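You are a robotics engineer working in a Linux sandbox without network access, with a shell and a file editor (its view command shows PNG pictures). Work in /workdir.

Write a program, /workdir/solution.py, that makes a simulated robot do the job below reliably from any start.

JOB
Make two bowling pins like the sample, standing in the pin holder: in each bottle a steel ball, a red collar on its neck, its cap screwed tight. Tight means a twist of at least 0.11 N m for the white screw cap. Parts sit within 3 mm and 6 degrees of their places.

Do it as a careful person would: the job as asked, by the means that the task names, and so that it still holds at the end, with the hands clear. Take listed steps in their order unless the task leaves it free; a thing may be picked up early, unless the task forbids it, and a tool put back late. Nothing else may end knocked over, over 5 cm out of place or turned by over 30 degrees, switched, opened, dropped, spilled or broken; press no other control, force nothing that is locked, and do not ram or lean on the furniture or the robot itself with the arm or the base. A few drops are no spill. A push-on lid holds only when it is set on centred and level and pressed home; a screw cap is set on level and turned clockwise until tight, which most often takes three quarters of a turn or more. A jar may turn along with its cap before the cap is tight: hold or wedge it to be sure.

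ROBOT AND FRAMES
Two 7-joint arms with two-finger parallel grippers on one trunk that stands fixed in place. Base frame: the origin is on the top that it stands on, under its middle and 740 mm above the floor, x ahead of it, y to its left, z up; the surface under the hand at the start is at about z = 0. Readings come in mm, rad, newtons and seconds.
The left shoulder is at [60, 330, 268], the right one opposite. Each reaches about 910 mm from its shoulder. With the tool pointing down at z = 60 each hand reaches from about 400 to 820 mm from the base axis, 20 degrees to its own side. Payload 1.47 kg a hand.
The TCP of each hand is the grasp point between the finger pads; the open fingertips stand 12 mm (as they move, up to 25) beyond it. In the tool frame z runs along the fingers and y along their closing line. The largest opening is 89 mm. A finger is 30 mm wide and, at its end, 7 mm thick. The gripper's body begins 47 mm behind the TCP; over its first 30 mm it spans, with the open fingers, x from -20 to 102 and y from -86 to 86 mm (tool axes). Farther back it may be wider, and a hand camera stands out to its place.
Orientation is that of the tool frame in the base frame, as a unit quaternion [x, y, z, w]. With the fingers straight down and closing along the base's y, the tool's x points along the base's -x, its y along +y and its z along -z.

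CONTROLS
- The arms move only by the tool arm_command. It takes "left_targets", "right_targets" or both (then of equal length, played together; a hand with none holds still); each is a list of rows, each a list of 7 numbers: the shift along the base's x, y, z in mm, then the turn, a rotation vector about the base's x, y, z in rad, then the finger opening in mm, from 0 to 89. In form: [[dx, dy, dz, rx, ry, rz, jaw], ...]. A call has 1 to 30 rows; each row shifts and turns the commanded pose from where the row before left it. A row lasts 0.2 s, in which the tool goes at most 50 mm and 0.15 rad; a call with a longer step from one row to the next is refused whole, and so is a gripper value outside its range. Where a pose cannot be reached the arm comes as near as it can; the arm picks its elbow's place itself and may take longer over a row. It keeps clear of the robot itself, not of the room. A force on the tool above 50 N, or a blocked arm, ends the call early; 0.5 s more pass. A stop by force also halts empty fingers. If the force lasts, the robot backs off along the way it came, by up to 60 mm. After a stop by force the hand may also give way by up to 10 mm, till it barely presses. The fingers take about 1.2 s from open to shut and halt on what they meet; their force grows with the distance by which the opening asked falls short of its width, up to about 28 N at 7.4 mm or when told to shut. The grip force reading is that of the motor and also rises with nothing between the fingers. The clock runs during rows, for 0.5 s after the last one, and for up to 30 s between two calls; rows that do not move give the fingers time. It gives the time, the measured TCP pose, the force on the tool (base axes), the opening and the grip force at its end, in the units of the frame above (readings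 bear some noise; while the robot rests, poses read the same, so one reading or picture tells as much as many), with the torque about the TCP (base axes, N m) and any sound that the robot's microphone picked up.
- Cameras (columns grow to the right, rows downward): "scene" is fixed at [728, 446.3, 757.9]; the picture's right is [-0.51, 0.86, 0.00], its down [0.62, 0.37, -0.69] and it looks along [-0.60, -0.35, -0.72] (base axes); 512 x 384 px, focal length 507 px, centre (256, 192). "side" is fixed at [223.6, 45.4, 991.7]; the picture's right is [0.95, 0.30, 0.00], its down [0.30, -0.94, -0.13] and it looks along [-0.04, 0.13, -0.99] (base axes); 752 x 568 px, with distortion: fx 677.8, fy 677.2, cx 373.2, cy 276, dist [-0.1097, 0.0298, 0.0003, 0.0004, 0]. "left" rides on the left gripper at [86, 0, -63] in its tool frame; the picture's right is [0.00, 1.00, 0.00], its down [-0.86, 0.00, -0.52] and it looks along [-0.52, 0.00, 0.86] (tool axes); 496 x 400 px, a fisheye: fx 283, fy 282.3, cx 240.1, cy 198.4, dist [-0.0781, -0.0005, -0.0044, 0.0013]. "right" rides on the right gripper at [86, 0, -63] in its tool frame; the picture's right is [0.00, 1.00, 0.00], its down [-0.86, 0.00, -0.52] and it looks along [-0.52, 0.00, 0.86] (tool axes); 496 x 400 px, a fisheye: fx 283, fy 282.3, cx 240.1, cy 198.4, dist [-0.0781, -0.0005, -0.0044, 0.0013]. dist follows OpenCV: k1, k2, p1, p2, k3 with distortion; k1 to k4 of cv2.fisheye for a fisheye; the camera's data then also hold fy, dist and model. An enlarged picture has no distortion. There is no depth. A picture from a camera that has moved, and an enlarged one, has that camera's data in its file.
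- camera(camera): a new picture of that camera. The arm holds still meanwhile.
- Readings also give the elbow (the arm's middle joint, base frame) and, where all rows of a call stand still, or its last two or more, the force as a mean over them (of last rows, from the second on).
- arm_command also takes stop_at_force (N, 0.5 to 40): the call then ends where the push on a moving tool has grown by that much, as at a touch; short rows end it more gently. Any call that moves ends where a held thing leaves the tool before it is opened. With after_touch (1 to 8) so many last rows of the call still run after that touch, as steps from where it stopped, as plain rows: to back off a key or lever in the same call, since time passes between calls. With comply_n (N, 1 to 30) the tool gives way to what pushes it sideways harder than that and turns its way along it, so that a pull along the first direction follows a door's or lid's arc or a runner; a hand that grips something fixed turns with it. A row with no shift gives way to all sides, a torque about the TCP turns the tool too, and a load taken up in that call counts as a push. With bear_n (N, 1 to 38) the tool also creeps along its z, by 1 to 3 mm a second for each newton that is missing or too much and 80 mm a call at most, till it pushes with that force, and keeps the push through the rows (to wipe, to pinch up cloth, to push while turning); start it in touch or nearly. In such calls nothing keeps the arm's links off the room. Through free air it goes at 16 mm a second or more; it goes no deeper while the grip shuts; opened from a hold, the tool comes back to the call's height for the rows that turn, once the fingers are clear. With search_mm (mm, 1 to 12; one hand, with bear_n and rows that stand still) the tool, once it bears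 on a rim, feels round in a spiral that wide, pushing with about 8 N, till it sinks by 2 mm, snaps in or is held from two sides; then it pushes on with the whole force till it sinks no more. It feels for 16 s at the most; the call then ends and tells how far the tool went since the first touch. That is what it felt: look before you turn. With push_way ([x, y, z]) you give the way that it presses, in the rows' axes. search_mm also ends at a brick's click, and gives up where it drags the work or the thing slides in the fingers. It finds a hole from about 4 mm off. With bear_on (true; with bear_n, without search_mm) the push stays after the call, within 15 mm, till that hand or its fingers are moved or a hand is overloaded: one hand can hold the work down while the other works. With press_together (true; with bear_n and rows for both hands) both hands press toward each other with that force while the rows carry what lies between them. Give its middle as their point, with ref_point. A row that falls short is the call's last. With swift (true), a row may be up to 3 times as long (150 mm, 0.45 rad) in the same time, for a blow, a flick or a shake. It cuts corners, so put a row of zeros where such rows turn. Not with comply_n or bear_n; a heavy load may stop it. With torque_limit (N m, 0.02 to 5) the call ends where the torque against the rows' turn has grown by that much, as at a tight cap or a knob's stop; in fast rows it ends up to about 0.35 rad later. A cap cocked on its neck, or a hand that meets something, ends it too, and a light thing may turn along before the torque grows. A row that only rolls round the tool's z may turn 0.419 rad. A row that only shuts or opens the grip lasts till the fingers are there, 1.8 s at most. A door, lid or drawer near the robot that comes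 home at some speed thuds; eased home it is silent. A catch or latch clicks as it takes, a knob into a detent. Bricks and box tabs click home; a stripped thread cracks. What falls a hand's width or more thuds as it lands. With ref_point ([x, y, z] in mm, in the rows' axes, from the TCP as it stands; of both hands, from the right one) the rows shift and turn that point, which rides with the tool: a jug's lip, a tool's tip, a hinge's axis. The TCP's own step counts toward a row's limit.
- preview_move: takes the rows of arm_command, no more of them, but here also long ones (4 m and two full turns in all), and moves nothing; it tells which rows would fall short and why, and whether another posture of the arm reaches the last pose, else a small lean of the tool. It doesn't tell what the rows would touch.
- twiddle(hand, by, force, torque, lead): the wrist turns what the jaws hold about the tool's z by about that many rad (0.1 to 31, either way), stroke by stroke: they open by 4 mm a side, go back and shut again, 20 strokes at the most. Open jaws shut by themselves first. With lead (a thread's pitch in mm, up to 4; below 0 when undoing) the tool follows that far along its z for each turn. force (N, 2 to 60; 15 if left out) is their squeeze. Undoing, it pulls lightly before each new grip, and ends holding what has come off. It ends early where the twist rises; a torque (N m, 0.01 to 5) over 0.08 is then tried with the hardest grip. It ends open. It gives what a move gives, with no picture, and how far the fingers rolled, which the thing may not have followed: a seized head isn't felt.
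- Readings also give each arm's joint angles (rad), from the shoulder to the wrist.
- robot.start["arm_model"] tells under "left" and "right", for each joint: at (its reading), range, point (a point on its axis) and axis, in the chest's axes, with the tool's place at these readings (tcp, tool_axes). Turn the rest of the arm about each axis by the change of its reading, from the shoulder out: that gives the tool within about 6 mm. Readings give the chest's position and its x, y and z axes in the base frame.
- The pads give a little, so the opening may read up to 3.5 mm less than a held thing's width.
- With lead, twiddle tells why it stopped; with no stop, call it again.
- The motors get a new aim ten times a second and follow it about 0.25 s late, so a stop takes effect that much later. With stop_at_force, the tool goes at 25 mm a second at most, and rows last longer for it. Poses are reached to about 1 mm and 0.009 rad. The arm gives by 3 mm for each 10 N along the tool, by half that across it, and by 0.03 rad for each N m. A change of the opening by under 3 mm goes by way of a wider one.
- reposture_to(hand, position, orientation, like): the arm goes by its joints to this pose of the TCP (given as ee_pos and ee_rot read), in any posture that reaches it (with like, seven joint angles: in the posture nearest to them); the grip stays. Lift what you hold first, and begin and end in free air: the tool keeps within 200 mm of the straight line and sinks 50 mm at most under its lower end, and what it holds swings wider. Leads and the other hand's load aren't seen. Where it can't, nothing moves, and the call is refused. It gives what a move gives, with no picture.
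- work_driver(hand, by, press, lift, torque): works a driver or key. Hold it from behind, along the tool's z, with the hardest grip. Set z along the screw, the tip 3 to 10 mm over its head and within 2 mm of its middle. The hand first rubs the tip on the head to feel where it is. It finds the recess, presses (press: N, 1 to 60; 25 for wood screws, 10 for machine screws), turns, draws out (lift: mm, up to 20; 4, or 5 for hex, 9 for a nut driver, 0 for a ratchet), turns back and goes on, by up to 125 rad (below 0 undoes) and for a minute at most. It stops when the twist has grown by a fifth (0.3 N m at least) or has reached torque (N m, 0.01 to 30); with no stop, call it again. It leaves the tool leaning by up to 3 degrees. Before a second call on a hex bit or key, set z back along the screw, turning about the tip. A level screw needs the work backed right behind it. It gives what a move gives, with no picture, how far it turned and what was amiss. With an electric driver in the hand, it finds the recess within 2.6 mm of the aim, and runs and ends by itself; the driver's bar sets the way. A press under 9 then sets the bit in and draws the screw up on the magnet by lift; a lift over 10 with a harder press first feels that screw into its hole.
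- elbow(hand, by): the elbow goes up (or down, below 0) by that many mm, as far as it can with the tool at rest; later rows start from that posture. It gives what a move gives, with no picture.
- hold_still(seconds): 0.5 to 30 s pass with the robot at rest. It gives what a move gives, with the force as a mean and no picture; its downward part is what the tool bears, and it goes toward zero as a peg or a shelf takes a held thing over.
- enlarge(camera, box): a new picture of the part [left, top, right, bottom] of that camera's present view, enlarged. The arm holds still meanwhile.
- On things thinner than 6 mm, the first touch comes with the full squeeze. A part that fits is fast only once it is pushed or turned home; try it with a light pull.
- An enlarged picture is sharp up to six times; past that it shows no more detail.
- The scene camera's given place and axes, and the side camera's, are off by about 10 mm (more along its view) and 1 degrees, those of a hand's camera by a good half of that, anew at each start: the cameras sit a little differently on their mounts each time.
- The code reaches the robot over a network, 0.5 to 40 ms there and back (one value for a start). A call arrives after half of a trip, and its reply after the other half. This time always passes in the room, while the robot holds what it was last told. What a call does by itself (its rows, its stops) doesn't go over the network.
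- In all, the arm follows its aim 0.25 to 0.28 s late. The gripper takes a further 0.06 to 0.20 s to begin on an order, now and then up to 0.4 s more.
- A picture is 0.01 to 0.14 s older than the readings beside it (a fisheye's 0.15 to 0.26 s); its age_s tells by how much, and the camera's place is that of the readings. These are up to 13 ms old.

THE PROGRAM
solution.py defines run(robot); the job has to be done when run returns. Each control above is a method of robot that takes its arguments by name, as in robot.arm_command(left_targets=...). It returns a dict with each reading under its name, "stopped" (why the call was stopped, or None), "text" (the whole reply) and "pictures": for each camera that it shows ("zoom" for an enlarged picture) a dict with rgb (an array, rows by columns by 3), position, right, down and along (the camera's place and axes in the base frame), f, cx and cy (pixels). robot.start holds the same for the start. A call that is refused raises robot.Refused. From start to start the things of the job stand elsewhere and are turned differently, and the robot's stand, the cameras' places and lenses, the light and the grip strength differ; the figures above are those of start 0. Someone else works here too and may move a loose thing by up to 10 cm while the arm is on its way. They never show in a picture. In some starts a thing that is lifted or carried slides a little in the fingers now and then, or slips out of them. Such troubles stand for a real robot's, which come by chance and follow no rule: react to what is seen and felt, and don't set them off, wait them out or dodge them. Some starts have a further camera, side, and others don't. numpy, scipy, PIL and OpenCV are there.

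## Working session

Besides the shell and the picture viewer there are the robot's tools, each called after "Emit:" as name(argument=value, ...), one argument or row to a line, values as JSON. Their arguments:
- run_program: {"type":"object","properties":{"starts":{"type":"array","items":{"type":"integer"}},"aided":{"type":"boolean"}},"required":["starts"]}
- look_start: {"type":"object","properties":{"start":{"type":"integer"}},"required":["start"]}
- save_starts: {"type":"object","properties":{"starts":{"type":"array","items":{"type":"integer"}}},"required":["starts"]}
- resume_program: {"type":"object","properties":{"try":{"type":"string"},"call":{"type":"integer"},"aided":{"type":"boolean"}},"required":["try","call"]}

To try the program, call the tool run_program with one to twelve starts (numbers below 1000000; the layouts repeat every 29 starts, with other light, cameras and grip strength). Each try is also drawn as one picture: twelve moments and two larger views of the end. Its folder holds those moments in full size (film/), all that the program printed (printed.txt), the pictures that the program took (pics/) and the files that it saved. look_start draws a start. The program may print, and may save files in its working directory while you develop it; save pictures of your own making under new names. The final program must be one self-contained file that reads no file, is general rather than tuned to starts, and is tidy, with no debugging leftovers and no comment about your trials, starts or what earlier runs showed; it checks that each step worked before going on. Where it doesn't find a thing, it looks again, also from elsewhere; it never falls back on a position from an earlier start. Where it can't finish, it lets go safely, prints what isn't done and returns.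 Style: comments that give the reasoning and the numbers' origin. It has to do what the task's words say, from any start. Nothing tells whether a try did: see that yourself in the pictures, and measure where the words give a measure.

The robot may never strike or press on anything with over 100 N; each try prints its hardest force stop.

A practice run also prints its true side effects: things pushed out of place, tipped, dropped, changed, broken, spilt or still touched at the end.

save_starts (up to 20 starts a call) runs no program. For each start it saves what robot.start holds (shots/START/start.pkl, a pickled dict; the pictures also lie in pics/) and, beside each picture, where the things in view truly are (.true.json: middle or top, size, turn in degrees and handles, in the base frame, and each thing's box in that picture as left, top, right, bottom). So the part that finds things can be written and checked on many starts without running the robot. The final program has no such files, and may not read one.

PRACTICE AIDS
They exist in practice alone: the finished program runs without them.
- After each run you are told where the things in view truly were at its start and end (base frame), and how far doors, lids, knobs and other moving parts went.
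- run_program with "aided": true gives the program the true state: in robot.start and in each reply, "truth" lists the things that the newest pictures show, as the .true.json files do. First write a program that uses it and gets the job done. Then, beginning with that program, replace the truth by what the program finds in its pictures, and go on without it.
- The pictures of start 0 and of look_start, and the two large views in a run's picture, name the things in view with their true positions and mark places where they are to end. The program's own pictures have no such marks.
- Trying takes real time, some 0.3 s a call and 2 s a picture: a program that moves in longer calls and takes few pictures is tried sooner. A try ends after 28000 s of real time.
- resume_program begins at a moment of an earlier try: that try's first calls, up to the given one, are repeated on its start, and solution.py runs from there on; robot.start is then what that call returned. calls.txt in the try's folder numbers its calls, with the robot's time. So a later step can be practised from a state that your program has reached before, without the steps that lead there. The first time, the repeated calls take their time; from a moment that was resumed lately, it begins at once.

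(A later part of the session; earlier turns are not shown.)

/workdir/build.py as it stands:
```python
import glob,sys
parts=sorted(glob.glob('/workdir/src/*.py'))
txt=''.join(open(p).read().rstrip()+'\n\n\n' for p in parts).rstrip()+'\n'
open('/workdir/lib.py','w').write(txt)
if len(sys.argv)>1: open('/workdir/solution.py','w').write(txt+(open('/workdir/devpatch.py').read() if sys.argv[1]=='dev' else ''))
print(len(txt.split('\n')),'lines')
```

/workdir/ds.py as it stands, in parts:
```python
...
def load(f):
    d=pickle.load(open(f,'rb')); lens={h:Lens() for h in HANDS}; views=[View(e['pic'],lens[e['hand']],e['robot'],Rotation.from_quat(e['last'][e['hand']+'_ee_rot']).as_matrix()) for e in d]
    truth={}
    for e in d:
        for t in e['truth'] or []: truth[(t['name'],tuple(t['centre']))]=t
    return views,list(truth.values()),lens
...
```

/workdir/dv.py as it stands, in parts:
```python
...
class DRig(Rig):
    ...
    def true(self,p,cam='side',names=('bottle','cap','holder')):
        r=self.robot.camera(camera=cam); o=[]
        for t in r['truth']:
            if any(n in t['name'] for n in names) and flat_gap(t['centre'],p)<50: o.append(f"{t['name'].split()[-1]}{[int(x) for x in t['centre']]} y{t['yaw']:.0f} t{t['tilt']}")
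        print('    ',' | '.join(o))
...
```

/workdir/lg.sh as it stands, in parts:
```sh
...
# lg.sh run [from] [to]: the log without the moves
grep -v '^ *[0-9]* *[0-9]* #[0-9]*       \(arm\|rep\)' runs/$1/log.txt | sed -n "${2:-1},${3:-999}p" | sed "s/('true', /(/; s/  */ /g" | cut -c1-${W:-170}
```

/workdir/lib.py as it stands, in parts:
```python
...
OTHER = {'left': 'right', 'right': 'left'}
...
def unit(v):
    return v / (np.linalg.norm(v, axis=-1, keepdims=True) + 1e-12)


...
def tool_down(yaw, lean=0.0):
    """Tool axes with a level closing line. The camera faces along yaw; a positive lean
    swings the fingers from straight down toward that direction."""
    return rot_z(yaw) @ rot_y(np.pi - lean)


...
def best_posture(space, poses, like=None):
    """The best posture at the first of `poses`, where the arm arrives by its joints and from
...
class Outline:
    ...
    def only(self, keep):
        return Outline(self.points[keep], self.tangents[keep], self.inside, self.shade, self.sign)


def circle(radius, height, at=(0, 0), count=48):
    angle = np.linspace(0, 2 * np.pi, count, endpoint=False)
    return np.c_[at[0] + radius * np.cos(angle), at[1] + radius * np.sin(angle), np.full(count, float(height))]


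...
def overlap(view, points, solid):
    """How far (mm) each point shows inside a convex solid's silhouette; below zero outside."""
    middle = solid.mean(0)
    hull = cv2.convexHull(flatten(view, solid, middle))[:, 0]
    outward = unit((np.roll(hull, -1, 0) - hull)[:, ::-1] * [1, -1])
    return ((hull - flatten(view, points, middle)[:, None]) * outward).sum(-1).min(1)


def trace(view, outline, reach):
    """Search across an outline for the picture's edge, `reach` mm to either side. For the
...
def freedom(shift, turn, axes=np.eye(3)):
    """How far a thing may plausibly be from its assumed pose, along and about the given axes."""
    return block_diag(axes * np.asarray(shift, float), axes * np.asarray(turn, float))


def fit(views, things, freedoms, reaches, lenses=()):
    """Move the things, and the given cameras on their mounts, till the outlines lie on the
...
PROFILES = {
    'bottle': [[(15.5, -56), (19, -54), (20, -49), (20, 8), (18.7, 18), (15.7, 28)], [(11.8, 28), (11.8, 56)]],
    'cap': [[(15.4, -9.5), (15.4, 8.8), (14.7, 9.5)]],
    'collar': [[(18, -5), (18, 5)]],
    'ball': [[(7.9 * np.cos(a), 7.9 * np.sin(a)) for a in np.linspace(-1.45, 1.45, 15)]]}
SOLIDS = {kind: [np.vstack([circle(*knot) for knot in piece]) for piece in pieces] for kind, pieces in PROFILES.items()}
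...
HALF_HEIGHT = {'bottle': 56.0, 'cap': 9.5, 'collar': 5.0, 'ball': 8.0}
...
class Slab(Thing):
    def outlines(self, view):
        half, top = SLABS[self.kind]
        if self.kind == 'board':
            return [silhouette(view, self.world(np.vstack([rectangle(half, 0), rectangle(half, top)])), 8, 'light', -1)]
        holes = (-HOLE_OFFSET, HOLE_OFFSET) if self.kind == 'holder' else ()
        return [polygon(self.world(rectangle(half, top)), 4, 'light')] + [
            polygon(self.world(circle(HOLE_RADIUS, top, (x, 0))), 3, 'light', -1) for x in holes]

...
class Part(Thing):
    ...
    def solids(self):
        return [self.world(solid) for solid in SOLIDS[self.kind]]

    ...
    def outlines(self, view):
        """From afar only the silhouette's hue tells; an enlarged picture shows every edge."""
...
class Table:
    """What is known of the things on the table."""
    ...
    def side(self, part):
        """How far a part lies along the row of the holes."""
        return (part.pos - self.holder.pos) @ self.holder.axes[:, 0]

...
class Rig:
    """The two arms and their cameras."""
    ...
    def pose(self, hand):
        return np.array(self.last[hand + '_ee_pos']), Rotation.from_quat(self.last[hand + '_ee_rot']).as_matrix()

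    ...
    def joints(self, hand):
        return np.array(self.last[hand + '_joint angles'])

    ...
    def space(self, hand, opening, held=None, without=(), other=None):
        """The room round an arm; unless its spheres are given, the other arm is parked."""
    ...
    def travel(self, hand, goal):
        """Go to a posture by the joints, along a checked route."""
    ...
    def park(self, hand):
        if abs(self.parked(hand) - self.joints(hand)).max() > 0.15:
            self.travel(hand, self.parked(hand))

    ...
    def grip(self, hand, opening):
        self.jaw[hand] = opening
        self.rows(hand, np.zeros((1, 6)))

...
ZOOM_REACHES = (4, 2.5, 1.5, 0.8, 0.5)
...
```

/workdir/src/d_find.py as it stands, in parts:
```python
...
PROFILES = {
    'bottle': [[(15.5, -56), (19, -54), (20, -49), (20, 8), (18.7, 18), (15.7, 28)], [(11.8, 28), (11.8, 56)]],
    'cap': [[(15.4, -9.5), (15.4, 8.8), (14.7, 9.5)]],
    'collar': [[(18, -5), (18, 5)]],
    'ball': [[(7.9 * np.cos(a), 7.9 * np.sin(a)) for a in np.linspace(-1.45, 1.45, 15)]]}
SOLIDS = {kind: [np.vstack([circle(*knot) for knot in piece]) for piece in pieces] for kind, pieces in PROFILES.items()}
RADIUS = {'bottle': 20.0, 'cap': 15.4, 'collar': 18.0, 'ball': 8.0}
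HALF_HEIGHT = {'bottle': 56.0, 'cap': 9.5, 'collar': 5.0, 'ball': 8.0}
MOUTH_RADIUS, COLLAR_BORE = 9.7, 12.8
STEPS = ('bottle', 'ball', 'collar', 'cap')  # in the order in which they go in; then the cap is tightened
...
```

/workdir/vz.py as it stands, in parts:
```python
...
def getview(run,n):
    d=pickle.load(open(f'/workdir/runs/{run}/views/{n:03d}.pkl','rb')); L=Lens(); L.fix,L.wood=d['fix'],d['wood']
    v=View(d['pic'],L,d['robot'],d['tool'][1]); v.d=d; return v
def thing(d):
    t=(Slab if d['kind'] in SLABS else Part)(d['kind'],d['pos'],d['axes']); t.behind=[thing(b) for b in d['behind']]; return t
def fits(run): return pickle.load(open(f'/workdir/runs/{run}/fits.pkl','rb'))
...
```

Emit:
resume_program(
  try="026_start8",
  call=45,
)

```text
start 8: the program ran to its end; ended at 115 s after 55 calls; force stops 0; side effects: none; picture: runs/027_start8/film.png
truly, at the start (base frame, mm): empty white bottle middle [471.0, 98.0, 19.0], turned 97.0 degrees; steel ball middle [147.0, 167.0, 8.0], turned -159.0 degrees; red collar middle [447.0, 133.0, 5.0], turned 109.0 degrees; empty white bottle middle [324.0, -22.0, 62.0], turned -174.0 degrees; steel ball middle [296.0, 378.0, 14.0], turned 177.0 degrees; red collar middle [400.0, 262.0, 11.0], turned 152.0 degrees; white screw cap middle [289.0, 429.0, 10.0], turned 113.0 degrees; white screw cap middle [132.0, 191.0, 10.0], turned -112.0 degrees; pin work board middle [310.0, 160.0, 73.0], turned 90.0 degrees; pin holder middle [270.0, 160.0, 15.0], turned 90.0 degrees; red t-shirt middle [348.0, 580.0, 22.0]; green long-sleeved shirt middle [319.0, -251.0, 26.0]; folded t-shirt middle [89.0, 550.0, 31.0], turned 91.0 degrees; folded t-shirt middle [90.0, 558.0, 10.0], turned 89.0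 degrees
truly, at the end (base frame, mm): empty white bottle middle [471.0, 98.0, 19.0], turned 97.0 degrees; steel ball middle [147.0, 167.0, 8.0], turned -159.0 degrees; red collar middle [447.0, 133.0, 5.0], turned 109.0 degrees; empty white bottle middle [269.0, 118.0, 68.0], turned -164.0 degrees; steel ball middle [296.0, 378.0, 14.0], turned 177.0 degrees; red collar middle [400.0, 262.0, 11.0], turned 152.0 degrees; white screw cap middle [289.0, 429.0, 10.0], turned 113.0 degrees; white screw cap middle [132.0, 191.0, 10.0], turned -112.0 degrees; pin work board middle [310.0, 160.0, 73.0], turned 90.0 degrees; pin holder middle [270.0, 160.0, 15.0], turned 90.0 degrees; red t-shirt middle [348.0, 580.0, 22.0]; green long-sleeved shirt middle [319.0, -251.0, 26.0]; folded t-shirt middle [89.0, 550.0, 31.0], turned 91.0 degrees; folded t-shirt middle [90.0, 558.0, 10.0], turned 89.0 degrees
{'stopped': None, 'text': "right hand would fall short: row 2 (row 2: the arm would meet the robot's body; short by 119.0 mm and 0.0 rad; no clear posture reaches the last pose from here)", 'right hand would fall short': "row 2 (row 2: the arm would meet the robot's body; short by 119.0 mm and 0.0 rad; no clear posture reaches the last pose from here)"}
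{'stopped': None, 'text': "right hand would fall short: row 2 (row 2: the arm would meet the robot's body; short by 129.0 mm and 0.0 rad; no clear posture reaches the last pose from here)", 'right hand would fall short': "row 2 (row 2: the arm would meet the robot's body; short by 129.0 mm and 0.0 rad; no clear posture reaches the last pose from here)"}
```

```bash
cd /workdir; ls runs/027_start8; cat > t13.py <<'EOF'
from ds import *
D=pickle.load(open('/workdir/runs/027_start8/steps.pkl','rb'))
g=lambda d: cv2.cvtColor(np.asarray(d['pic']['rgb']),cv2.COLOR_RGB2GRAY).astype(np.float32)
print(g(D[0]).shape, D[0]['pic']['f'])
cv2.imwrite('/workdir/v/m.png',np.asarray(D[0]['pic']['rgb'])[...,::-1])
g0=g(D[0]); cmd=np.zeros(3)
for d in D:
    if d['tag']!='0': cmd=cmd+d['tag']
    W=np.eye(2,3,dtype=np.float32)
    cc,W=cv2.findTransformECC(g0,g(d),W,cv2.MOTION_TRANSLATION,(3,50,1e-5))
    print(cmd[:2],'read',d['pos']-D[0]['pos'],'px',W[:,2],'dq',np.round((d['q']-D[0]['q'])*1000).astype(int), np.round(Rotation.from_matrix(d['axes']@D[0]['axes'].T).as_rotvec()*1000,1))
print(D[0]['axes'], D[0]['pic']['position'])
EOF
python3 t13.py
```

```text
calls.txt
film
film.png
pics
printed.txt
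solution.py
steps.pkl
(496, 496) 1365.0
[0. 0.] read [0. 0. 0.] px [-0.  0.] dq [0 0 0 0 0 0 0] [0. 0. 0.]
[0.25 0.  ] read [ 0.1  0.  -0.1] px [-0.05  0.72] dq [ 2  2  0 -2  0  0  0] [0. 0. 0.]
[0.5 0. ] read [ 0.2 -0.1 -1.2] px [-1.03  6.06] dq [ 0  2  0  0  0 -1  0] [0. 0. 0.]
[0.75 0.  ] read [ 0.2  0.  -1.1] px [-0.62  5.74] dq [ 0  2  0  0  0 -3  0] [0. 0. 0.]
[1. 0.] read [ 0.8  0.6 -1.2] px [7.96 6.54] dq [ 0  5  0 -3  0 -1  0] [0. 0. 0.]
[1.25 0.  ] read [ 0.7  0.6 -1.1] px [7.96 6.08] dq [ 0  5  0 -3  0 -1  0] [0. 0. 0.]
[1.5 0. ] read [ 1.7  0.4 -1.2] px [ 7.39 14.21] dq [-1  5  0 -3  0 -1 -4] [0. 0. 0.]
[1.75 0.  ] read [ 1.7  0.5 -1.2] px [ 7.5  14.35] dq [ 0  5  0 -3  0 -1 -4] [0. 0. 0.]
[2. 0.] read [ 1.7  0.5 -1.2] px [ 7.55 14.31] dq [ 0  5  0 -3  0 -1 -4] [0. 0. 0.]
[2.25 0.  ] read [ 1.7  0.5 -1.2] px [ 7.62 14.24] dq [ 0  5  0 -3  0 -1 -4] [0. 0. 0.]
[2.5 0. ] read [ 1.7  0.5 -1.2] px [ 7.55 14.25] dq [ 0  5  0 -3  0 -1 -4] [0. 0. 0.]
[2.5  0.25] read [ 1.7  0.5 -1.2] px [ 7.51 14.39] dq [ 0  5  0 -3  0 -1 -4] [0. 0. 0.]
[2.5 0.5] read [ 2.2  1.3 -1.3] px [16.1  14.75] dq [-1  9  0 -7  0 -1 -4] [0. 0. 0.]
[2.5  0.75] read [ 2.2  1.3 -1.2] px [15.95 14.77] dq [-1  9  0 -7  0 -1 -4] [0. 0. 0.]
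[2.5 1. ] read [ 2.2  1.3 -1.2] px [16.03 14.71] dq [-1  9  0 -7  0 -1 -4] [0. 0. 0.]
[2.5  1.25] read [ 2.2  1.3 -1.2] px [16.01 14.68] dq [-1  9  0 -7  0 -1 -4] [0. 0. 0.]
[2.5 1.5] read [ 2.2  1.  -2.4] px [14.86 21.08] dq [-1 11  0 -5  0 -3 -4] [0. 0. 0.]
[2.5  1.75] read [ 2.9  1.8 -1.3] px [24.3  16.02] dq [ -1  12   0 -10   0   0  -4] [0. 0. 0.]
[2.5 2. ] read [ 2.9  1.8 -1.3] px [24.47 15.55] dq [ -1  11   0 -10   0   0  -4] [0. 0. 0.]
[2.5  2.25] read [ 2.9  1.8 -1.3] px [24.43 15.42] dq [ -1  11   0 -10   0   0  -4] [0. 0. 0.]
[2.5 2.5] read [ 2.9  1.8 -1.3] px [24.45 15.48] dq [ -1  11   0 -10   0   0  -4] [0. 0. 0.]
[2.25 2.5 ] read [ 2.9  1.8 -1.3] px [24.44 15.64] dq [ -1  11   0 -10   0   0  -4] [0. 0. 0.]
[2.  2.5] read [ 2.9  1.8 -1.3] px [24.27 15.13] dq [ -1  11   0 -10   0   0  -4] [0. 0. 0.]
[1.75 2.5 ] read [ 1.7  2.4 -1.4] px [25.05  7.35] dq [  0  12   0 -10   0   0  -2] [0. 0. 0.]
[1.5 2.5] read [ 1.8  2.3 -1.4] px [24.93  8.08] dq [  0  12   0 -10   0   0  -2] [0. 0. 0.]
[1.25 2.5 ] read [ 1.8  2.3 -1.4] px [24.92  8.17] dq [  0  12   0 -10   0   0  -2] [0. 0. 0.]
[1.  2.5] read [ 1.3  1.5 -1.3] px [16.05  8.24] dq [ 0  9  0 -7  0 -1 -2] [0. 0. 0.]
[[ 0.86 -0.5  -0.  ]
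 [-0.5  -0.86  0.  ]
 [-0.   -0.   -1.  ]] [344.4  72.6 235.2]
```

```bash
cd /workdir; for r in 026_start0 026_start12 026_start3 026_start8; do echo $r; grep -h ' fit ' runs/$r/log.txt | grep -v 'measure<' | awk '{print $6 ":" substr($5,1,3) ":" substr($7,1,3)}' | uniq | tr '\n' ' '; echo; done
```

```text
026_start0
v10:aim:bot v10:loc:hol v11:ins:bot v31:aim:bot v31:loc:hol v32:aim:bot v32:loc:hol v33:ins:bot v35:aim:bal v35:loc:bot v36:loc:bot v38:aim:bal v38:loc:bot v39:loc:bot v50:aim:col v50:loc:bot v51:ins:col v60:ins:bot v62:aim:bot v62:loc:hol v63:aim:bot v63:loc:hol v64:ins:bot v73:ins:bot v75:aim:bot v75:loc:hol v76:ins:bot v85:ins:bot v94:ins:bot v96:aim:bot v96:loc:hol v97:ins:bot v106:ins:bot v115:ins:bot v124:ins:bot v133:ins:bot v142:ins:bot v151:ins:bot 
026_start12
v10:aim:bot v10:loc:hol v11:ins:bot v13:aim:bot v13:loc:hol v14:ins:bot v16:aim:bal v16:loc:bot v17:loc:bot v19:aim:bal v19:loc:bot v20:loc:bot v31:aim:col v31:loc:bot v32:aim:col v32:loc:bot v33:aim:col v33:loc:bot v34:aim:col v34:loc:bot v35:ins:col v44:ins:col v64:aim:col v64:loc:bot v65:aim:col v65:loc:bot v66:aim:col v66:loc:bot v67:aim:col v67:loc:bot v68:aim:col v68:loc:bot v69:aim:col v69:loc:bot v70:ins:col v79:ins:col v81:aim:col v81:loc:bot v90:ins:bot 
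026_start3
v10:aim:bot v10:loc:hol v11:ins:bot v13:aim:bot v13:loc:hol v14:ins:bot v16:aim:bal v16:loc:bot v17:loc:bot v19:aim:bal v19:loc:bot v20:loc:bot v22:aim:col v22:loc:bot v23:aim:col v23:loc:bot v24:aim:col v24:loc:bot v25:aim:col v25:loc:bot v26:ins:col v35:ins:bot v44:ins:bot v53:ins:bot v62:ins:bot v71:ins:bot v80:ins:bot v89:ins:bot v98:ins:bot v107:ins:bot v116:ins:bot v125:ins:bot v134:ins:bot v143:ins:bot 
026_start8
v10:aim:bot v10:loc:hol v11:ins:bot v13:aim:bot v13:loc:hol v14:ins:bot v16:aim:bal v16:loc:bot v17:loc:bot v19:aim:bal v19:loc:bot v20:loc:bot v22:aim:col v22:loc:bot v23:ins:col v32:ins:bot v41:ins:bot v50:ins:bot v59:ins:bot v68:ins:bot v77:ins:bot v87:ins:bot v96:ins:bot v105:ins:bot v115:ins:bot v124:ins:bot v133:ins:bot v143:ins:bot 
```

```bash
cd /workdir; python3 vz.py 3 026_start12:31,64,35,16,17 026_start3:22
```

```text
[(496, 496, 3), (496, 496, 3), (496, 496, 3), (496, 496, 3), (496, 496, 3), (496, 496, 3)]
```

View /workdir/v/m.png

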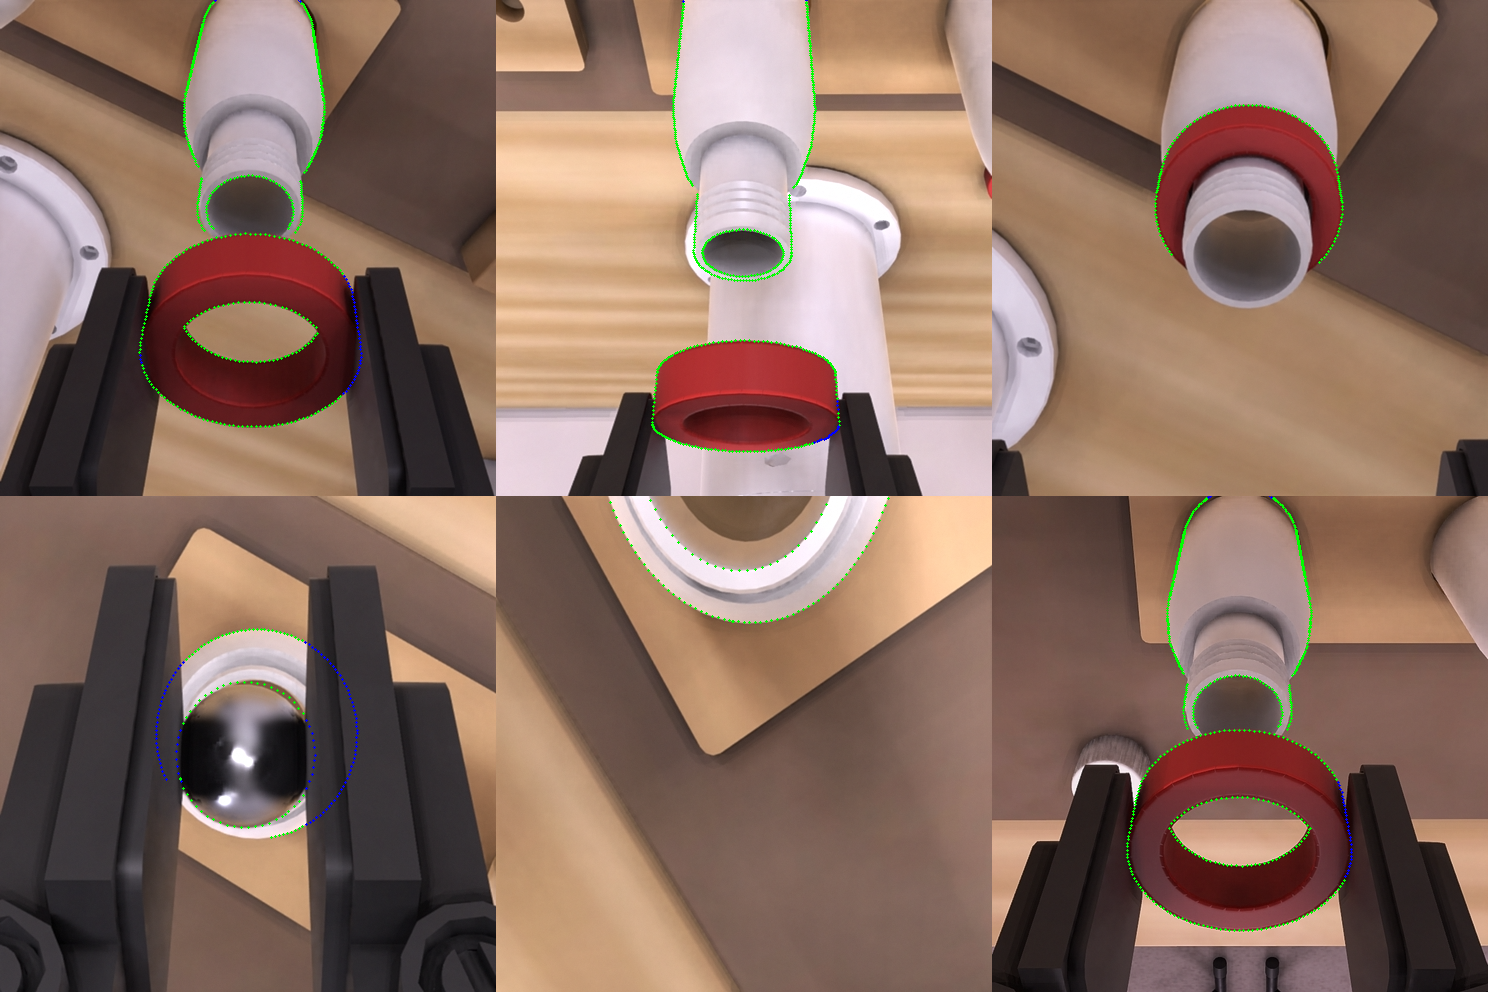

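```bash
cd /workdir; python3 - <<'EOF'
import json,glob
f=sorted(glob.glob('shots/*/pics/*side.true.json')+glob.glob('shots/*/*side.true.json'))[0]
d=json.load(open(f)); 
d=d if isinstance(d,list) else d.get('things',d)
seen=set()
for t in d:
    if t['name'] not in seen: seen.add(t['name']); print({k:v for k,v in t.items() if k not in('box',)})
EOF
grep -h -A1 'w 3[0-9]\.\|w 1[0-9]\.' runs/026_start*/log.txt | grep -o ' w [13][0-9]\.[0-9]' | sort | uniq -c | sort -k3 -n | tr '\n' ';'
```

```text
{'name': 'empty white bottle', 'centre': [165.0, 276.0, 56.0], 'size': [40.0, 38.0, 112.0], 'yaw': 17.0, 'tilt': 0, 'foot_top_z': [0.0, 112.0]}
{'name': 'steel ball', 'centre': [282.0, 435.0, 8.0], 'size': [16.0, 16.0, 16.0], 'yaw': 57.0, 'tilt': 0, 'foot_top_z': [0.0, 16.0]}
{'name': 'red collar', 'centre': [421.0, 133.0, 9.0], 'size': [37.0, 35.0, 10.0], 'yaw': -120.0, 'tilt': 12, 'foot_top_z': [-1.0, 19.0]}
{'name': 'white screw cap', 'centre': [298.0, 42.0, 16.0], 'size': [31.0, 31.0, 19.0], 'yaw': -175.0, 'tilt': 0, 'foot_top_z': [6.0, 25.0]}
{'name': 'pin work board', 'centre': [310.0, 160.0, 73.0], 'size': [500.0, 200.0, 145.0], 'yaw': 90.0, 'tilt': 0, 'foot_top_z': [0.0, 145.0]}
{'name': 'red t-shirt', 'centre': [348.0, 580.0, 22.0], 'corners': [[242.0, 549.0, 10.0], [404.0, 464.0, 5.0], [459.0, 598.0, 15.0], [345.0, 675.0, 17.0]], 'top_z': 65.0}
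{'name': 'pin holder', 'centre': [270.0, 160.0, 15.0], 'size': [160.0, 70.0, 18.0], 'yaw': 90.0, 'tilt': 0, 'foot_top_z': [6.0, 24.0]}
{'name': 'green long-sleeved shirt', 'centre': [319.0, -251.0, 26.0], 'corners': [[228.0, -228.0, 20.0], [295.0, -400.0, 1.0], [412.0, -294.0, 19.0], [323.0, -152.0, 37.0]], 'top_z': 79.0}
{'name': 'folded t-shirt', 'centre': [89.0, 550.0, 31.0], 'size': [189.0, 229.0, 21.0], 'yaw': 91.0, 'tilt': 0, 'foot_top_z': [21.0, 42.0]}
      9  w 14.0;     23  w 15.7;     51  w 16.0;     33  w 16.1;     11  w 16.3;    113  w 30.0;      2  w 30.1;      1  w 30.2;     18  w 30.3;      4  w 30.4;     71  w 30.5;      7  w 30.7;      7  w 30.9;      1  w 34.5;     45  w 35.3;      8  w 35.5;     29  w 35.6;     72  w 35.7;      6  w 35.9;     12  w 36.0;     12  w 36.3;      3  w 36.6;     52  w 36.7;     17  w 37.0;     24  w 38.3;     10  w 38.5;     28  w 38.6;     14  w 38.7;      9  w 38.8;      9  w 39.4;     24  w 39.6;     18  w 39.7;     26  w 39.8;     15  w 39.9;
```

```bash
cd /workdir; cat > t14.py <<'EOF'
from vz import *
import collections
runs=sys.argv[1:] or ['026_start0','026_start12','026_start3','026_start8']
R=collections.defaultdict(list)
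for run in runs:
    for f in fits(run):
        t=thing(f['after'])
        if t.kind!='bottle' or not f['who'].startswith('locate'): continue
        v=getview(run,f['n'])
        fit([v],[t],[freedom([4,4,0],[0.02,0.02,0])],ZOOM_REACHES)
        for k,o in enumerate(t.outlines(v)):
            for s in (s for c in t.behind for s in c.solids()): o=o.only((overlap(v,o.points,s)<-1.5)|(o.points[:,2]>s[:,2].max()+1))
            p,g,m,ok=trace(v,o,1.0)
            if not len(p): continue
            loc=(p-t.pos)@t.axes; rad=unit(loc*[1,1,0])@t.axes.T; gr=(g*rad).sum(1); gz=g@t.axis
            for l,a,b,mm,o_ in zip(loc,gr,gz,m,ok):
                if o_: R[k,round(l[2]/4)*4].append((a,b,mm))
for key in sorted(R):
    a,b,m=np.array(R[key]).T; s=abs(a)>0.6*np.hypot(a,b)
    if s.sum()>10:
        z=key[1]; pr=PROFILES['bottle'][min(key[0],1)]
        print(key,s.sum(),'r now %.2f'%np.interp(z,[q[1] for q in pr],[q[0] for q in pr]),'dr %.2f'%np.median(-m[s]/a[s]),'mad %.2f'%np.median(abs(-m[s]/a[s]-np.median(-m[s]/a[s]))))
EOF
python3 t14.py
```

```text
(0, -52) 120 r now 19.40 dr 0.09 mad 0.26
(0, -48) 609 r now 20.00 dr -0.07 mad 0.17
(0, -44) 182 r now 20.00 dr -0.06 mad 0.07
(0, -40) 193 r now 20.00 dr -0.04 mad 0.03
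(0, -36) 210 r now 20.00 dr -0.02 mad 0.02
(0, -32) 227 r now 20.00 dr -0.01 mad 0.02
(0, -28) 237 r now 20.00 dr -0.00 mad 0.02
(0, -24) 233 r now 20.00 dr 0.01 mad 0.02
(0, -20) 230 r now 20.00 dr 0.02 mad 0.02
(0, -16) 230 r now 20.00 dr 0.03 mad 0.01
(0, -12) 230 r now 20.00 dr 0.03 mad 0.01
(0, -8) 230 r now 20.00 dr 0.03 mad 0.02
(0, -4) 238 r now 20.00 dr 0.03 mad 0.02
(0, 0) 240 r now 20.00 dr 0.04 mad 0.02
(0, 4) 240 r now 20.00 dr 0.03 mad 0.03
(0, 8) 856 r now 20.00 dr -0.05 mad 0.06
(0, 12) 255 r now 19.48 dr -0.01 mad 0.06
(0, 16) 618 r now 18.96 dr -0.03 mad 0.07
(0, 20) 354 r now 18.10 dr -0.00 mad 0.11
(0, 24) 232 r now 16.90 dr 0.21 mad 0.05
(0, 28) 275 r now 15.70 dr 0.06 mad 0.08
(1, 40) 58 r now 11.80 dr -0.42 mad 0.11
(1, 44) 81 r now 11.80 dr 0.13 mad 0.07
(1, 48) 203 r now 11.80 dr 0.13 mad 0.03
(1, 52) 215 r now 11.80 dr 0.12 mad 0.03
(1, 56) 798 r now 11.80 dr -0.42 mad 0.15
(2, 56) 1504 r now 11.80 dr -0.00 mad 0.02
```

```bash
cd /workdir; for r in 026_start0 026_start12 026_start3 026_start8; do grep -h ' fit ' runs/$r/log.txt | grep -v 'measure<' | grep -B0 -A1 'collar' | grep -v '^--' | sed "s/('true', /(/; s/  */ /g; s/^ [0-9]* [0-9]* //; s/<[a-z_]*//" | cut -c1-125 | head -12; done
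```

```text
#235 fit aim v50 collar 0.90/201 [267.4 118.1 162.9] moved [-1.9 1.2 1.8] tilt 0.9 ([269.0, 117.0, 161.0], 0)
#235 fit locate v50 bottle 0.88/366 [270.5 117.1 68. ] moved [1.1 0.3 0. ] tilt 0.0 ([270.0, 116.0, 68.0], 0)
#249 fit inspect v51 collar 1.00/124 [269.7 116.7 105. ] moved [ -0.8 -0.4 -24. ] tilt 0.3 ([272.0, 116.0, 101.0], 0)
#249 fit inspect v51 collar 1.00/125 [269.8 116.7 105. ] moved [-0.7 -0.4 4. ] tilt 0.3 ([272.0, 116.0, 101.0], 0)
#272 fit inspect v60 bottle 0.41/459 [270.9 114.3 77.8] moved [ 1.6 -2.4 -2.2] tilt 2.5 ([270.0, 116.0, 68.0], 0)
#186 fit aim v31 collar 0.89/198 [221.4 266.8 163.3] moved [ 2.3 -0. 2.1] tilt 1.1 ([220.0, 267.0, 161.0], 0)
#186 fit locate v31 bottle 0.91/350 [217.9 266.3 68. ] moved [-1.3 -0. 0. ] tilt 0.0 ([219.0, 268.0, 68.0], 0)
#193 fit aim v32 collar 0.91/198 [217.9 267.7 160.2] moved [ 0.3 0.5 -0.1] tilt 0.1 ([217.0, 268.0, 158.0], 1)
#193 fit locate v32 bottle 0.89/352 [217.7 266.9 68. ] moved [-0.2 0.6 0. ] tilt 0.0 ([218.0, 268.0, 68.0], 0)
#206 fit aim v33 collar 0.90/198 [215.9 267. 157.7] moved [-0.3 -0.3 0.1] tilt 0.4 ([215.0, 267.0, 156.0], 1)
#206 fit locate v33 bottle 0.89/352 [217.7 266.9 68. ] moved [-0. -0. 0.] tilt 0.0 ([219.0, 268.0, 68.0], 0)
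#219 fit aim v34 collar 0.89/198 [217.3 266. 154.8] moved [ 0.1 0.3 -0.2] tilt 0.4 ([216.0, 266.0, 153.0], 1)
#219 fit locate v34 bottle 0.90/334 [217.9 267.1 68. ] moved [0.2 0.2 0. ] tilt 0.0 ([219.0, 268.0, 68.0], 0)
#234 fit inspect v35 collar 0.07/165 [216.7 267.4 130.8] moved [-1.2 0.3 1.8] tilt 9.1 ([218.0, 268.0, 101.0], 0)
#234 fit inspect v35 collar 1.00/124 [218.9 267. 104.9] moved [ 1. -0.1 3.9] tilt 0.5 ([218.0, 268.0, 101.0], 0)
#259 fit inspect v44 collar 0.12/199 [217. 264. 127.9] moved [-2.1 -2.6 -1.1] tilt 18.8 ([218.0, 268.0, 101.0], 0)
#259 fit inspect v44 collar 0.98/124 [219.5 267.5 105.7] moved [0.3 0.9 4.7] tilt 0.3 ([218.0, 268.0, 101.0], 0)
#139 fit aim v22 collar 0.88/213 [217.6 67.8 163.3] moved [-3.2 0.9 1.8] tilt 0.7 ([220.0, 67.0, 161.0], 0)
#139 fit locate v22 bottle 0.87/363 [219.8 67.1 68. ] moved [-0.5 -0.3 0. ] tilt 0.0 ([220.0, 67.0, 68.0], 0)
#152 fit aim v23 collar 0.89/212 [219.7 65.1 161.8] moved [ 0.1 -0.2 0.1] tilt 0.3 ([222.0, 64.0, 159.0], 1)
#152 fit locate v23 bottle 0.86/374 [220. 67.5 68. ] moved [0.2 0.4 0. ] tilt 0.0 ([220.0, 67.0, 68.0], 0)
#164 fit aim v24 collar 0.88/213 [219.3 67.6 159.5] moved [-0.1 -0.5 0.2] tilt 0.4 ([222.0, 67.0, 157.0], 1)
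#164 fit locate v24 bottle 0.87/346 [219.9 67.5 68. ] moved [-0.1 0.1 0. ] tilt 0.0 ([220.0, 67.0, 68.0], 0)
#170 fit aim v25 collar 0.89/215 [221.8 68.6 156.8] moved [ 0.1 0.3 -0.3] tilt 0.1 ([224.0, 68.0, 154.0], 1)
#170 fit locate v25 bottle 0.89/366 [220.4 68. 68. ] moved [0.4 0.4 0. ] tilt 0.0 ([220.0, 68.0, 68.0], 0)
#187 fit inspect v26 collar 1.00/125 [220.2 67.8 105.4] moved [ -0.2 -0.2 -23.6] tilt 0.2 ([222.0, 68.0, 101.0], 0)
#187 fit inspect v26 collar 1.00/125 [220.2 67.8 105.3] moved [-0.2 -0.2 4.3] tilt 0.2 ([222.0, 68.0, 101.0], 0)
#211 fit inspect v35 bottle 0.56/454 [221.7 68.2 76.4] moved [ 1.1 1.7 -3.6] tilt 0.4 ([221.0, 68.0, 68.0], 0)
#153 fit aim v22 collar 0.54/180 [267.9 116.4 163.7] moved [-0.2 1. 2.6] tilt 7.0 ([267.0, 116.0, 166.0], 1)
#153 fit locate v22 bottle 0.85/388 [269.7 117.3 68. ] moved [1.7 1.2 0. ] tilt 0.0 ([269.0, 117.0, 68.0], 0)
#164 fit inspect v23 collar 0.11/169 [271.6 118.6 127.2] moved [ 2. 1.2 -1.8] tilt 7.0 ([270.0, 116.0, 101.0], 0)
#164 fit inspect v23 collar 1.00/123 [268.3 116.6 104.7] moved [-1.4 -0.7 3.7] tilt 0.2 ([270.0, 116.0, 101.0], 0)
#185 fit inspect v32 bottle 0.44/459 [270.3 115.3 79.2] moved [ 0.6 -0.7 -0.8] tilt 2.2 ([270.0, 116.0, 68.0], 0)
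```

```bash
cd /workdir; cat > t15.py <<'EOF'
from vz import *
import lib
runs=['026_start0','026_start12','026_start3','026_start8']
data=[]
for run in runs:
    for f in fits(run):
        t=thing(f['after'])
        if t.kind=='collar' and f['who'][:3] in('aim','ins') and f['result'][0]>0.85:
            v=getview(run,f['n']); T=min((x for x in v.d['truth'] if x['name'].endswith('collar')),key=lambda x:np.linalg.norm(t.pos-x['centre']))
            data.append((v,f,np.array(T['centre'])))
def setp(R,H,bore):
    lib.SOLIDS['collar'][:]=[np.vstack([circle(R,-H,count=96),circle(R,H,count=96)])]; lib.HALF_HEIGHT['collar']=H; lib.COLLAR_BORE=bore
def ev(p,show=False):
    setp(*p); rows=[];ms=[];dz=[]
    for v,f,T in data:
        t=thing(f['after']); fit([v],[t],[freedom([4,4,4],[0.1,0.1,0])],(1.5,0.8,0.5,0.4))
        dz.append(t.pos-T)
        for k,o in enumerate(t.outlines(v)):
            for s in (s for c in t.behind for s in c.solids()): o=o.only((overlap(v,o.points,s)<-1.5)|(o.points[:,2]>s[:,2].max()+1))
            p_,g,m,ok=trace(v,o,0.4)
            ms+=list(np.minimum(abs(m[ok]),1.5)**2)
    if show: print(np.round(dz,1).T)
    return np.sqrt(np.mean(ms)),np.mean(dz,0)
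for p in [(18.5,5,13.1),(18.5,4.85,13.1),(18.5,4.7,13.1),(18.5,4.85,13.0),(18.5,4.85,12.9),(18.5,4.85,13.2),(18.5,4.7,13.0),(18.5,5,13.0)]: print(p,*ev(p))
EOF
python3 t15.py
```

```text
(18.5, 5, 13.1) 0.5352912324964795 [-0.37 -0.75  0.37]
(18.5, 4.85, 13.1) 0.6644660478232833 [-0.31 -0.69  0.74]
(18.5, 4.7, 13.1) 0.7485950805194209 [-0.2  -0.62  1.11]
(18.5, 4.85, 13.0) 0.6277738298788611 [-0.32 -0.71  0.66]
(18.5, 4.85, 12.9) 0.5658014639442316 [-0.33 -0.73  0.57]
(18.5, 4.85, 13.2) 0.7072790828839318 [-0.31 -0.68  0.81]
(18.5, 4.7, 13.0) 0.7329776418077795 [-0.23 -0.64  1.04]
(18.5, 5, 13.0) 0.46823133137325695 [-0.37 -0.77  0.3 ]
```

```bash
cd /workdir; sed -i '$d' t15.py; cat >> t15.py <<'EOF'
for p in [(18.5,5,12.9),(18.5,5,12.8),(18.5,5,12.7),(18.5,5,12.6),(18.5,5.1,12.8),(18.5,5.1,12.9),(18.5,5.1,12.7),(18.5,5.2,12.8),(18.5,4.9,12.7)]: print(p,*ev(p))
ev((18.5,5,12.8),True)
EOF
python3 t15.py
```

```text
(18.5, 5, 12.9) 0.36528532645624 [-0.37 -0.78  0.24]
(18.5, 5, 12.8) 0.28254258016276995 [-0.37 -0.8   0.18]
(18.5, 5, 12.7) 0.24587419079581874 [-0.36 -0.81  0.12]
(18.5, 5, 12.6) 0.27897707979311437 [-0.37 -0.82  0.06]
(18.5, 5.1, 12.8) 0.2704959298303454 [-0.39 -0.83 -0.04]
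(18.5, 5.1, 12.9) 0.28550627678249535 [-0.39 -0.82  0.02]
(18.5, 5.1, 12.7) 0.3112402719696145 [-0.39 -0.85 -0.1 ]
(18.5, 5.2, 12.8) 0.3613709500310464 [-0.41 -0.87 -0.27]
(18.5, 4.9, 12.7) 0.3065268296936071 [-0.34 -0.78  0.32]
[[ 0.8  0.2  0.2 -0.6 -1.2 -1.2 -0.8 -1.1  0.3 -0.7 -0.9 -0.8 -1.1 -1.4 -1.3 -0.1 -0.2 -0.1 -0.4  0.1  0.5  0.5  1.1]
 [ 1.1  0.7  0.7 -1.3 -1.4 -1.  -1.1 -2.1 -2.4 -2.4 -1.9 -2.  -2.3 -1.6 -2.3 -2.3  0.8  1.   0.6  0.6 -0.2 -0.2  0.6]
 [-0.5 -0.6 -0.6  0.1  0.1 -0.5 -0.4 -0.4  0.3  1.3  0.8  1.   1.   1.3  0.4  0.1  0.   0.5  0.1  0.5 -0.1 -0.1 -0.4]]
```

```bash
cd /workdir; sed -i "s/\[(11.8, 28), (11.8, 56)\]/[(11.4, 28), (11.9, 44), (11.9, 53), (11.4, 56)]/; s/'collar': \[\[(18, -5), (18, 5)\]\]/'collar': [[(18.5, -5), (18.5, 5)]]/; s/'collar': 18.0/'collar': 18.5/; s/MOUTH_RADIUS, COLLAR_BORE = 9.7, 12.8/MOUTH_RADIUS, NECK_RADIUS, BORE = 9.7, 11.9, 12.7  # the bore is that of a collar/; s/COLLAR_BORE/BORE/; s/(20, 8), (18.7, 18), (15.7, 28)/(20, 8), (19.5, 12), (18.6, 18), (17.1, 24), (15.7, 28)/" src/d_find.py; python3 build.py; python3 vz.py 3 026_start12:10,11,14 026_start8:11,13,14
```

```text
1652 lines
[(496, 496, 3), (496, 496, 3), (496, 496, 3), (496, 496, 3), (496, 496, 3), (496, 496, 3)]
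```

View /workdir/v/m.png

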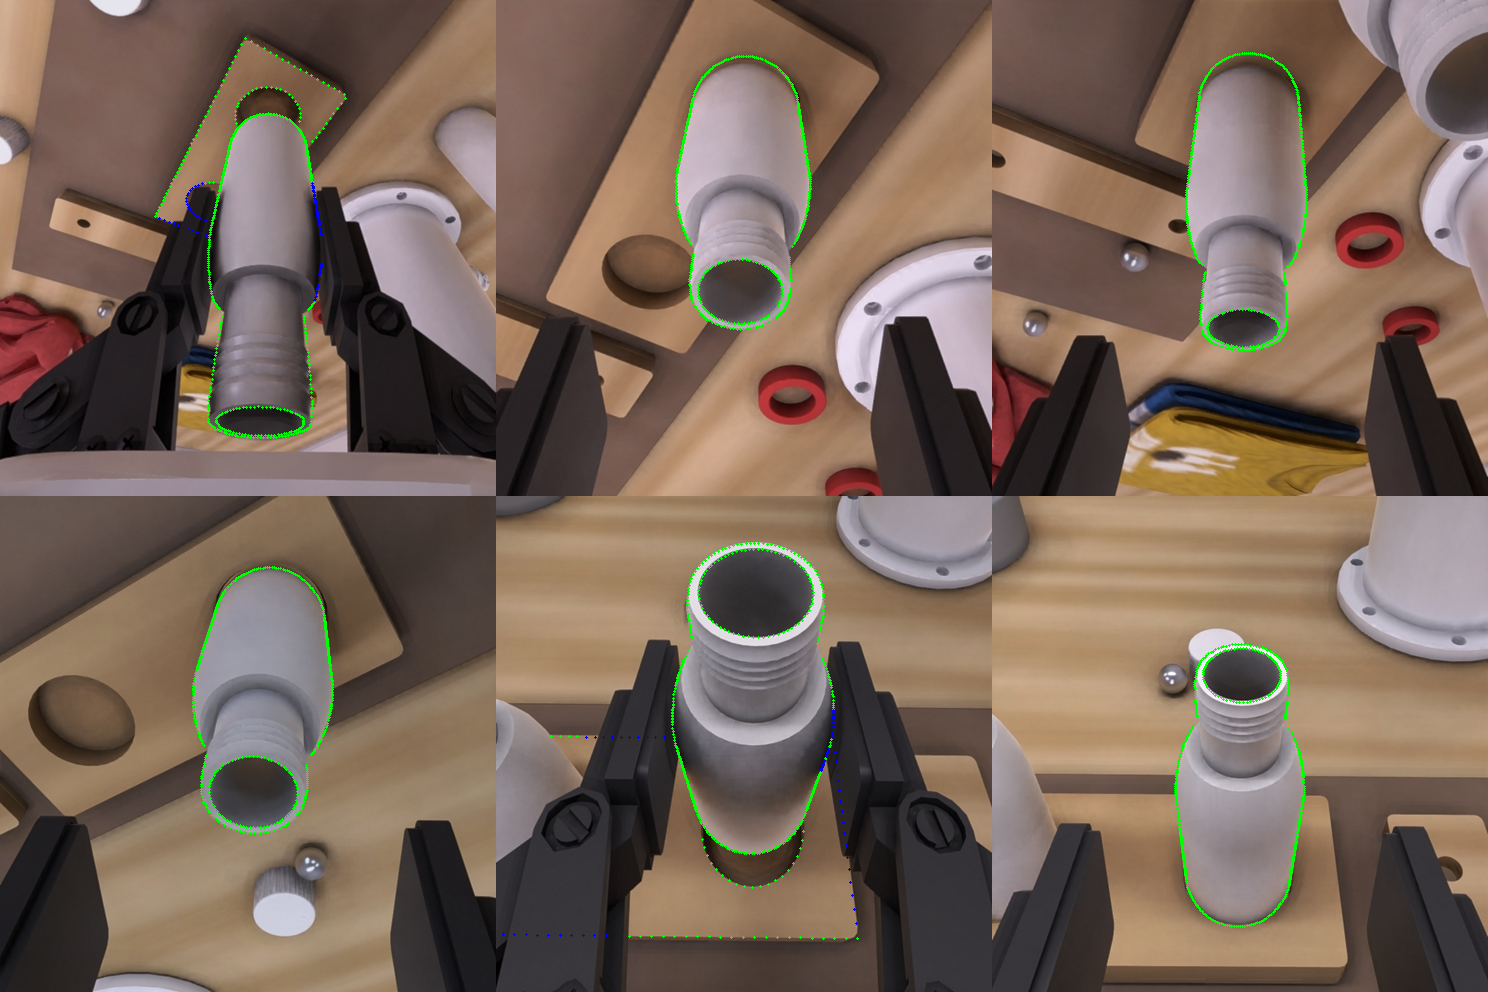

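```bash
cd /workdir; cat > exp1.py <<'EOF'


import pickle, re
def run(robot):
    table=Table(); rig = Rig(robot, table); out=[]
    C=np.array([60.,330,0])
    for h,phis in (('right',(-80,-45,-10)),('left',(-60,-15,20,55))):
        rig.park(OTHER[h]); rig.grip(h,56)
        for phi in np.radians(phis):
            d=np.array([np.cos(phi),np.sin(phi),0])
            for rel in np.radians(np.arange(0,360,45)):
                yaw=phi+np.pi+rel; p0=C+230*d+[0,0,200]
                b=best_posture(rig.space(h,56),[(p0,tool_down(yaw,-0.2))],rig.joints(h))
                if not b: print('none',h,phi,rel); continue
                try: rig.travel(h,b[1][0])
                except Setback as e: print(e); continue
                pos,axes=rig.pose(h)
                for lean in np.radians([0,-25,-50,20]):
                    for z in (15,70,135):
                        A=tool_down(yaw,lean); s=C+230*d+[0,0,z]
                        rows=[[*(s-pos),*Rotation.from_matrix(A@axes.T).as_rotvec(),56],[*(-200*d),0,0,0,56]]
                        r=robot.preview_move(**{h+'_targets':[[float(x) for x in row] for row in rows]})
                        out.append(dict(h=h,phi=phi,rel=rel,lean=lean,z=z,yaw=yaw,text=r['text'],q=rig.joints(h)))
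                pickle.dump(out,open('map.pkl','wb'))
EOF
python3 build.py; cat lib.py exp1.py > solution.py
```

```text
1652 lines
```

Emit:
run_program(
  starts=[8],
  aided=true,
)

```text
start 8: the program ran to its end; ended at 170 s after 703 calls; force stops 0; side effects: none; picture: runs/028_start8/film.png
truly, at the start (base frame, mm): empty white bottle middle [471.0, 98.0, 19.0], turned 97.0 degrees; steel ball middle [147.0, 167.0, 8.0], turned -159.0 degrees; red collar middle [447.0, 133.0, 5.0], turned 109.0 degrees; empty white bottle middle [324.0, -22.0, 62.0], turned -174.0 degrees; steel ball middle [296.0, 378.0, 14.0], turned 177.0 degrees; red collar middle [400.0, 262.0, 11.0], turned 152.0 degrees; white screw cap middle [289.0, 429.0, 10.0], turned 113.0 degrees; white screw cap middle [132.0, 191.0, 10.0], turned -112.0 degrees; pin work board middle [310.0, 160.0, 73.0], turned 90.0 degrees; pin holder middle [270.0, 160.0, 15.0], turned 90.0 degrees; red t-shirt middle [348.0, 580.0, 22.0]; green long-sleeved shirt middle [319.0, -251.0, 26.0]; folded t-shirt middle [89.0, 550.0, 31.0], turned 91.0 degrees; folded t-shirt middle [90.0, 558.0, 10.0], turned 89.0 degrees
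truly, at the end (base frame, mm): empty white bottle middle [471.0, 98.0, 19.0], turned 97.0 degrees; steel ball middle [147.0, 167.0, 8.0], turned -159.0 degrees; red collar middle [447.0, 133.0, 5.0], turned 109.0 degrees; empty white bottle middle [324.0, -22.0, 62.0], turned -174.0 degrees; steel ball middle [296.0, 378.0, 14.0], turned 177.0 degrees; red collar middle [400.0, 262.0, 11.0], turned 152.0 degrees; white screw cap middle [289.0, 429.0, 10.0], turned 113.0 degrees; white screw cap middle [132.0, 191.0, 10.0], turned -112.0 degrees; folded t-shirt middle [89.0, 550.0, 31.0], turned 91.0 degrees; folded t-shirt middle [90.0, 558.0, 10.0], turned 89.0 degrees; red t-shirt middle [348.0, 580.0, 22.0]; green long-sleeved shirt middle [319.0, -251.0, 26.0]; pin holder middle [270.0, 160.0, 15.0], turned 90.0 degrees
none right -0.17453292519943295 3.9269908169872414
none right -0.17453292519943295 4.71238898038469
none right -0.17453292519943295 5.497787143782138
```

```bash
cd /workdir; cat > t16.py <<'EOF'
from ds import *
import collections
M=pickle.load(open('/workdir/runs/028_start8/map.pkl','rb'))
print(collections.Counter(re.sub(r'[0-9.]+','N',m['text'])[:150] for m in M).most_common(8))
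for m in M:
    s=re.search(r"row 2: the arm would meet the robot's body; short by ([0-9.]+) mm and ([0-9.]+)",m['text'])
    m['r']=30+float(s.group(1)) if s and 'row 1' not in m['text'] else np.nan
pickle.dump(M,open('/workdir/map.pkl','wb'))
for h,phi in (('right',-45),('left',20)):
  print(h,phi)
  for lean in (0,-25,-50,20):
    for z in (15,70,135):
        print(lean,z,[ '%3.0f'%m['r'] for m in M if m['h']==h and round(np.degrees(m['phi']))==phi and round(np.degrees(m['lean']))==lean and m['z']==z])
EOF
python3 t16.py
```

```text
[("left hand would fall short: row N (row N: the arm would meet the robot's body; short by N mm and N rad; no clear posture reaches the last pose from he", 244), ("right hand would fall short: row N (row N: the arm would meet the robot's body; short by N mm and N rad; no clear posture reaches the last pose from h", 113), ('right hand would fall short: row N (row N: the arm would meet the other arm; short by N mm and N rad; no clear posture reaches the last pose from here', 112), ('left hand would fall short: row N (row N: joint N at its end (N is at the shoulder); short by N mm and N rad; no clear posture reaches the last pose f', 54), ('left hand would fall short: row N (row N: joint N, N at its end (N is at the shoulder); short by N mm and N rad; no clear posture reaches the last pos', 30), ("left hand would fall short: row N, N (row N: the arm would meet the robot's body; short by N mm and N rad; no clear posture reaches the last pose from", 28), ('left hand would fall short: row N, N (row N: joint N, N at its end (N is at the shoulder); short by N mm and N rad; no clear posture reaches the last ', 21), ('right hand would fall short: row N, N (row N: the arm would meet the other arm; short by N mm and N rad; no clear posture reaches the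 last pose from h', 9)]
right -45
0 15 ['122', '127', '153', '136', '180', '130', '153', 'nan']
0 70 ['122', 'nan', '142', '120', '174', 'nan', '142', 'nan']
0 135 ['nan', 'nan', 'nan', 'nan', 'nan', 'nan', 'nan', 'nan']
-25 15 ['nan', 'nan', '147', '115', '130', '111', '155', 'nan']
-25 70 ['nan', 'nan', '135', 'nan', 'nan', '119', '142', 'nan']
-25 135 ['nan', 'nan', 'nan', 'nan', 'nan', 'nan', 'nan', 'nan']
-50 15 ['nan', '167', '136', ' 96', ' 81', '104', 'nan', 'nan']
-50 70 ['nan', '167', '127', '121', '105', '123', 'nan', 'nan']
-50 135 ['nan', 'nan', '126', '110', 'nan', '112', 'nan', 'nan']
20 15 [' 91', '114', '155', 'nan', '209', 'nan', '149', '103']
20 70 [' 99', '119', '142', 'nan', '198', 'nan', '138', '115']
20 135 ['nan', '107', 'nan', 'nan', 'nan', 'nan', 'nan', 'nan']
left 20
0 15 ['135', '128', 'nan', '193', '213', 'nan', 'nan', 'nan']
0 70 ['130', '120', 'nan', 'nan', '203', 'nan', 'nan', 'nan']
0 135 ['129', '123', '153', '139', '169', '124', '155', '123']
-25 15 ['218', '156', '163', 'nan', '175', '116', '156', 'nan']
-25 70 ['214', '162', '149', '125', '139', '123', '148', 'nan']
-25 135 ['186', '155', '142', '115', '131', '116', '139', 'nan']
-50 15 ['nan', '179', '154', '107', ' 84', '101', '148', 'nan']
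-50 70 ['nan', '166', '141', '127', '105', '126', '140', 'nan']
-50 135 ['nan', '160', '140', '117', '143', '117', '135', 'nan']
20 15 [' 99', '113', '158', 'nan', 'nan', 'nan', '166', '118']
20 70 ['102', '124', '150', 'nan', 'nan', 'nan', '149', '131']
20 135 [' 90', '115', '142', 'nan', 'nan', 'nan', '142', '113']
```

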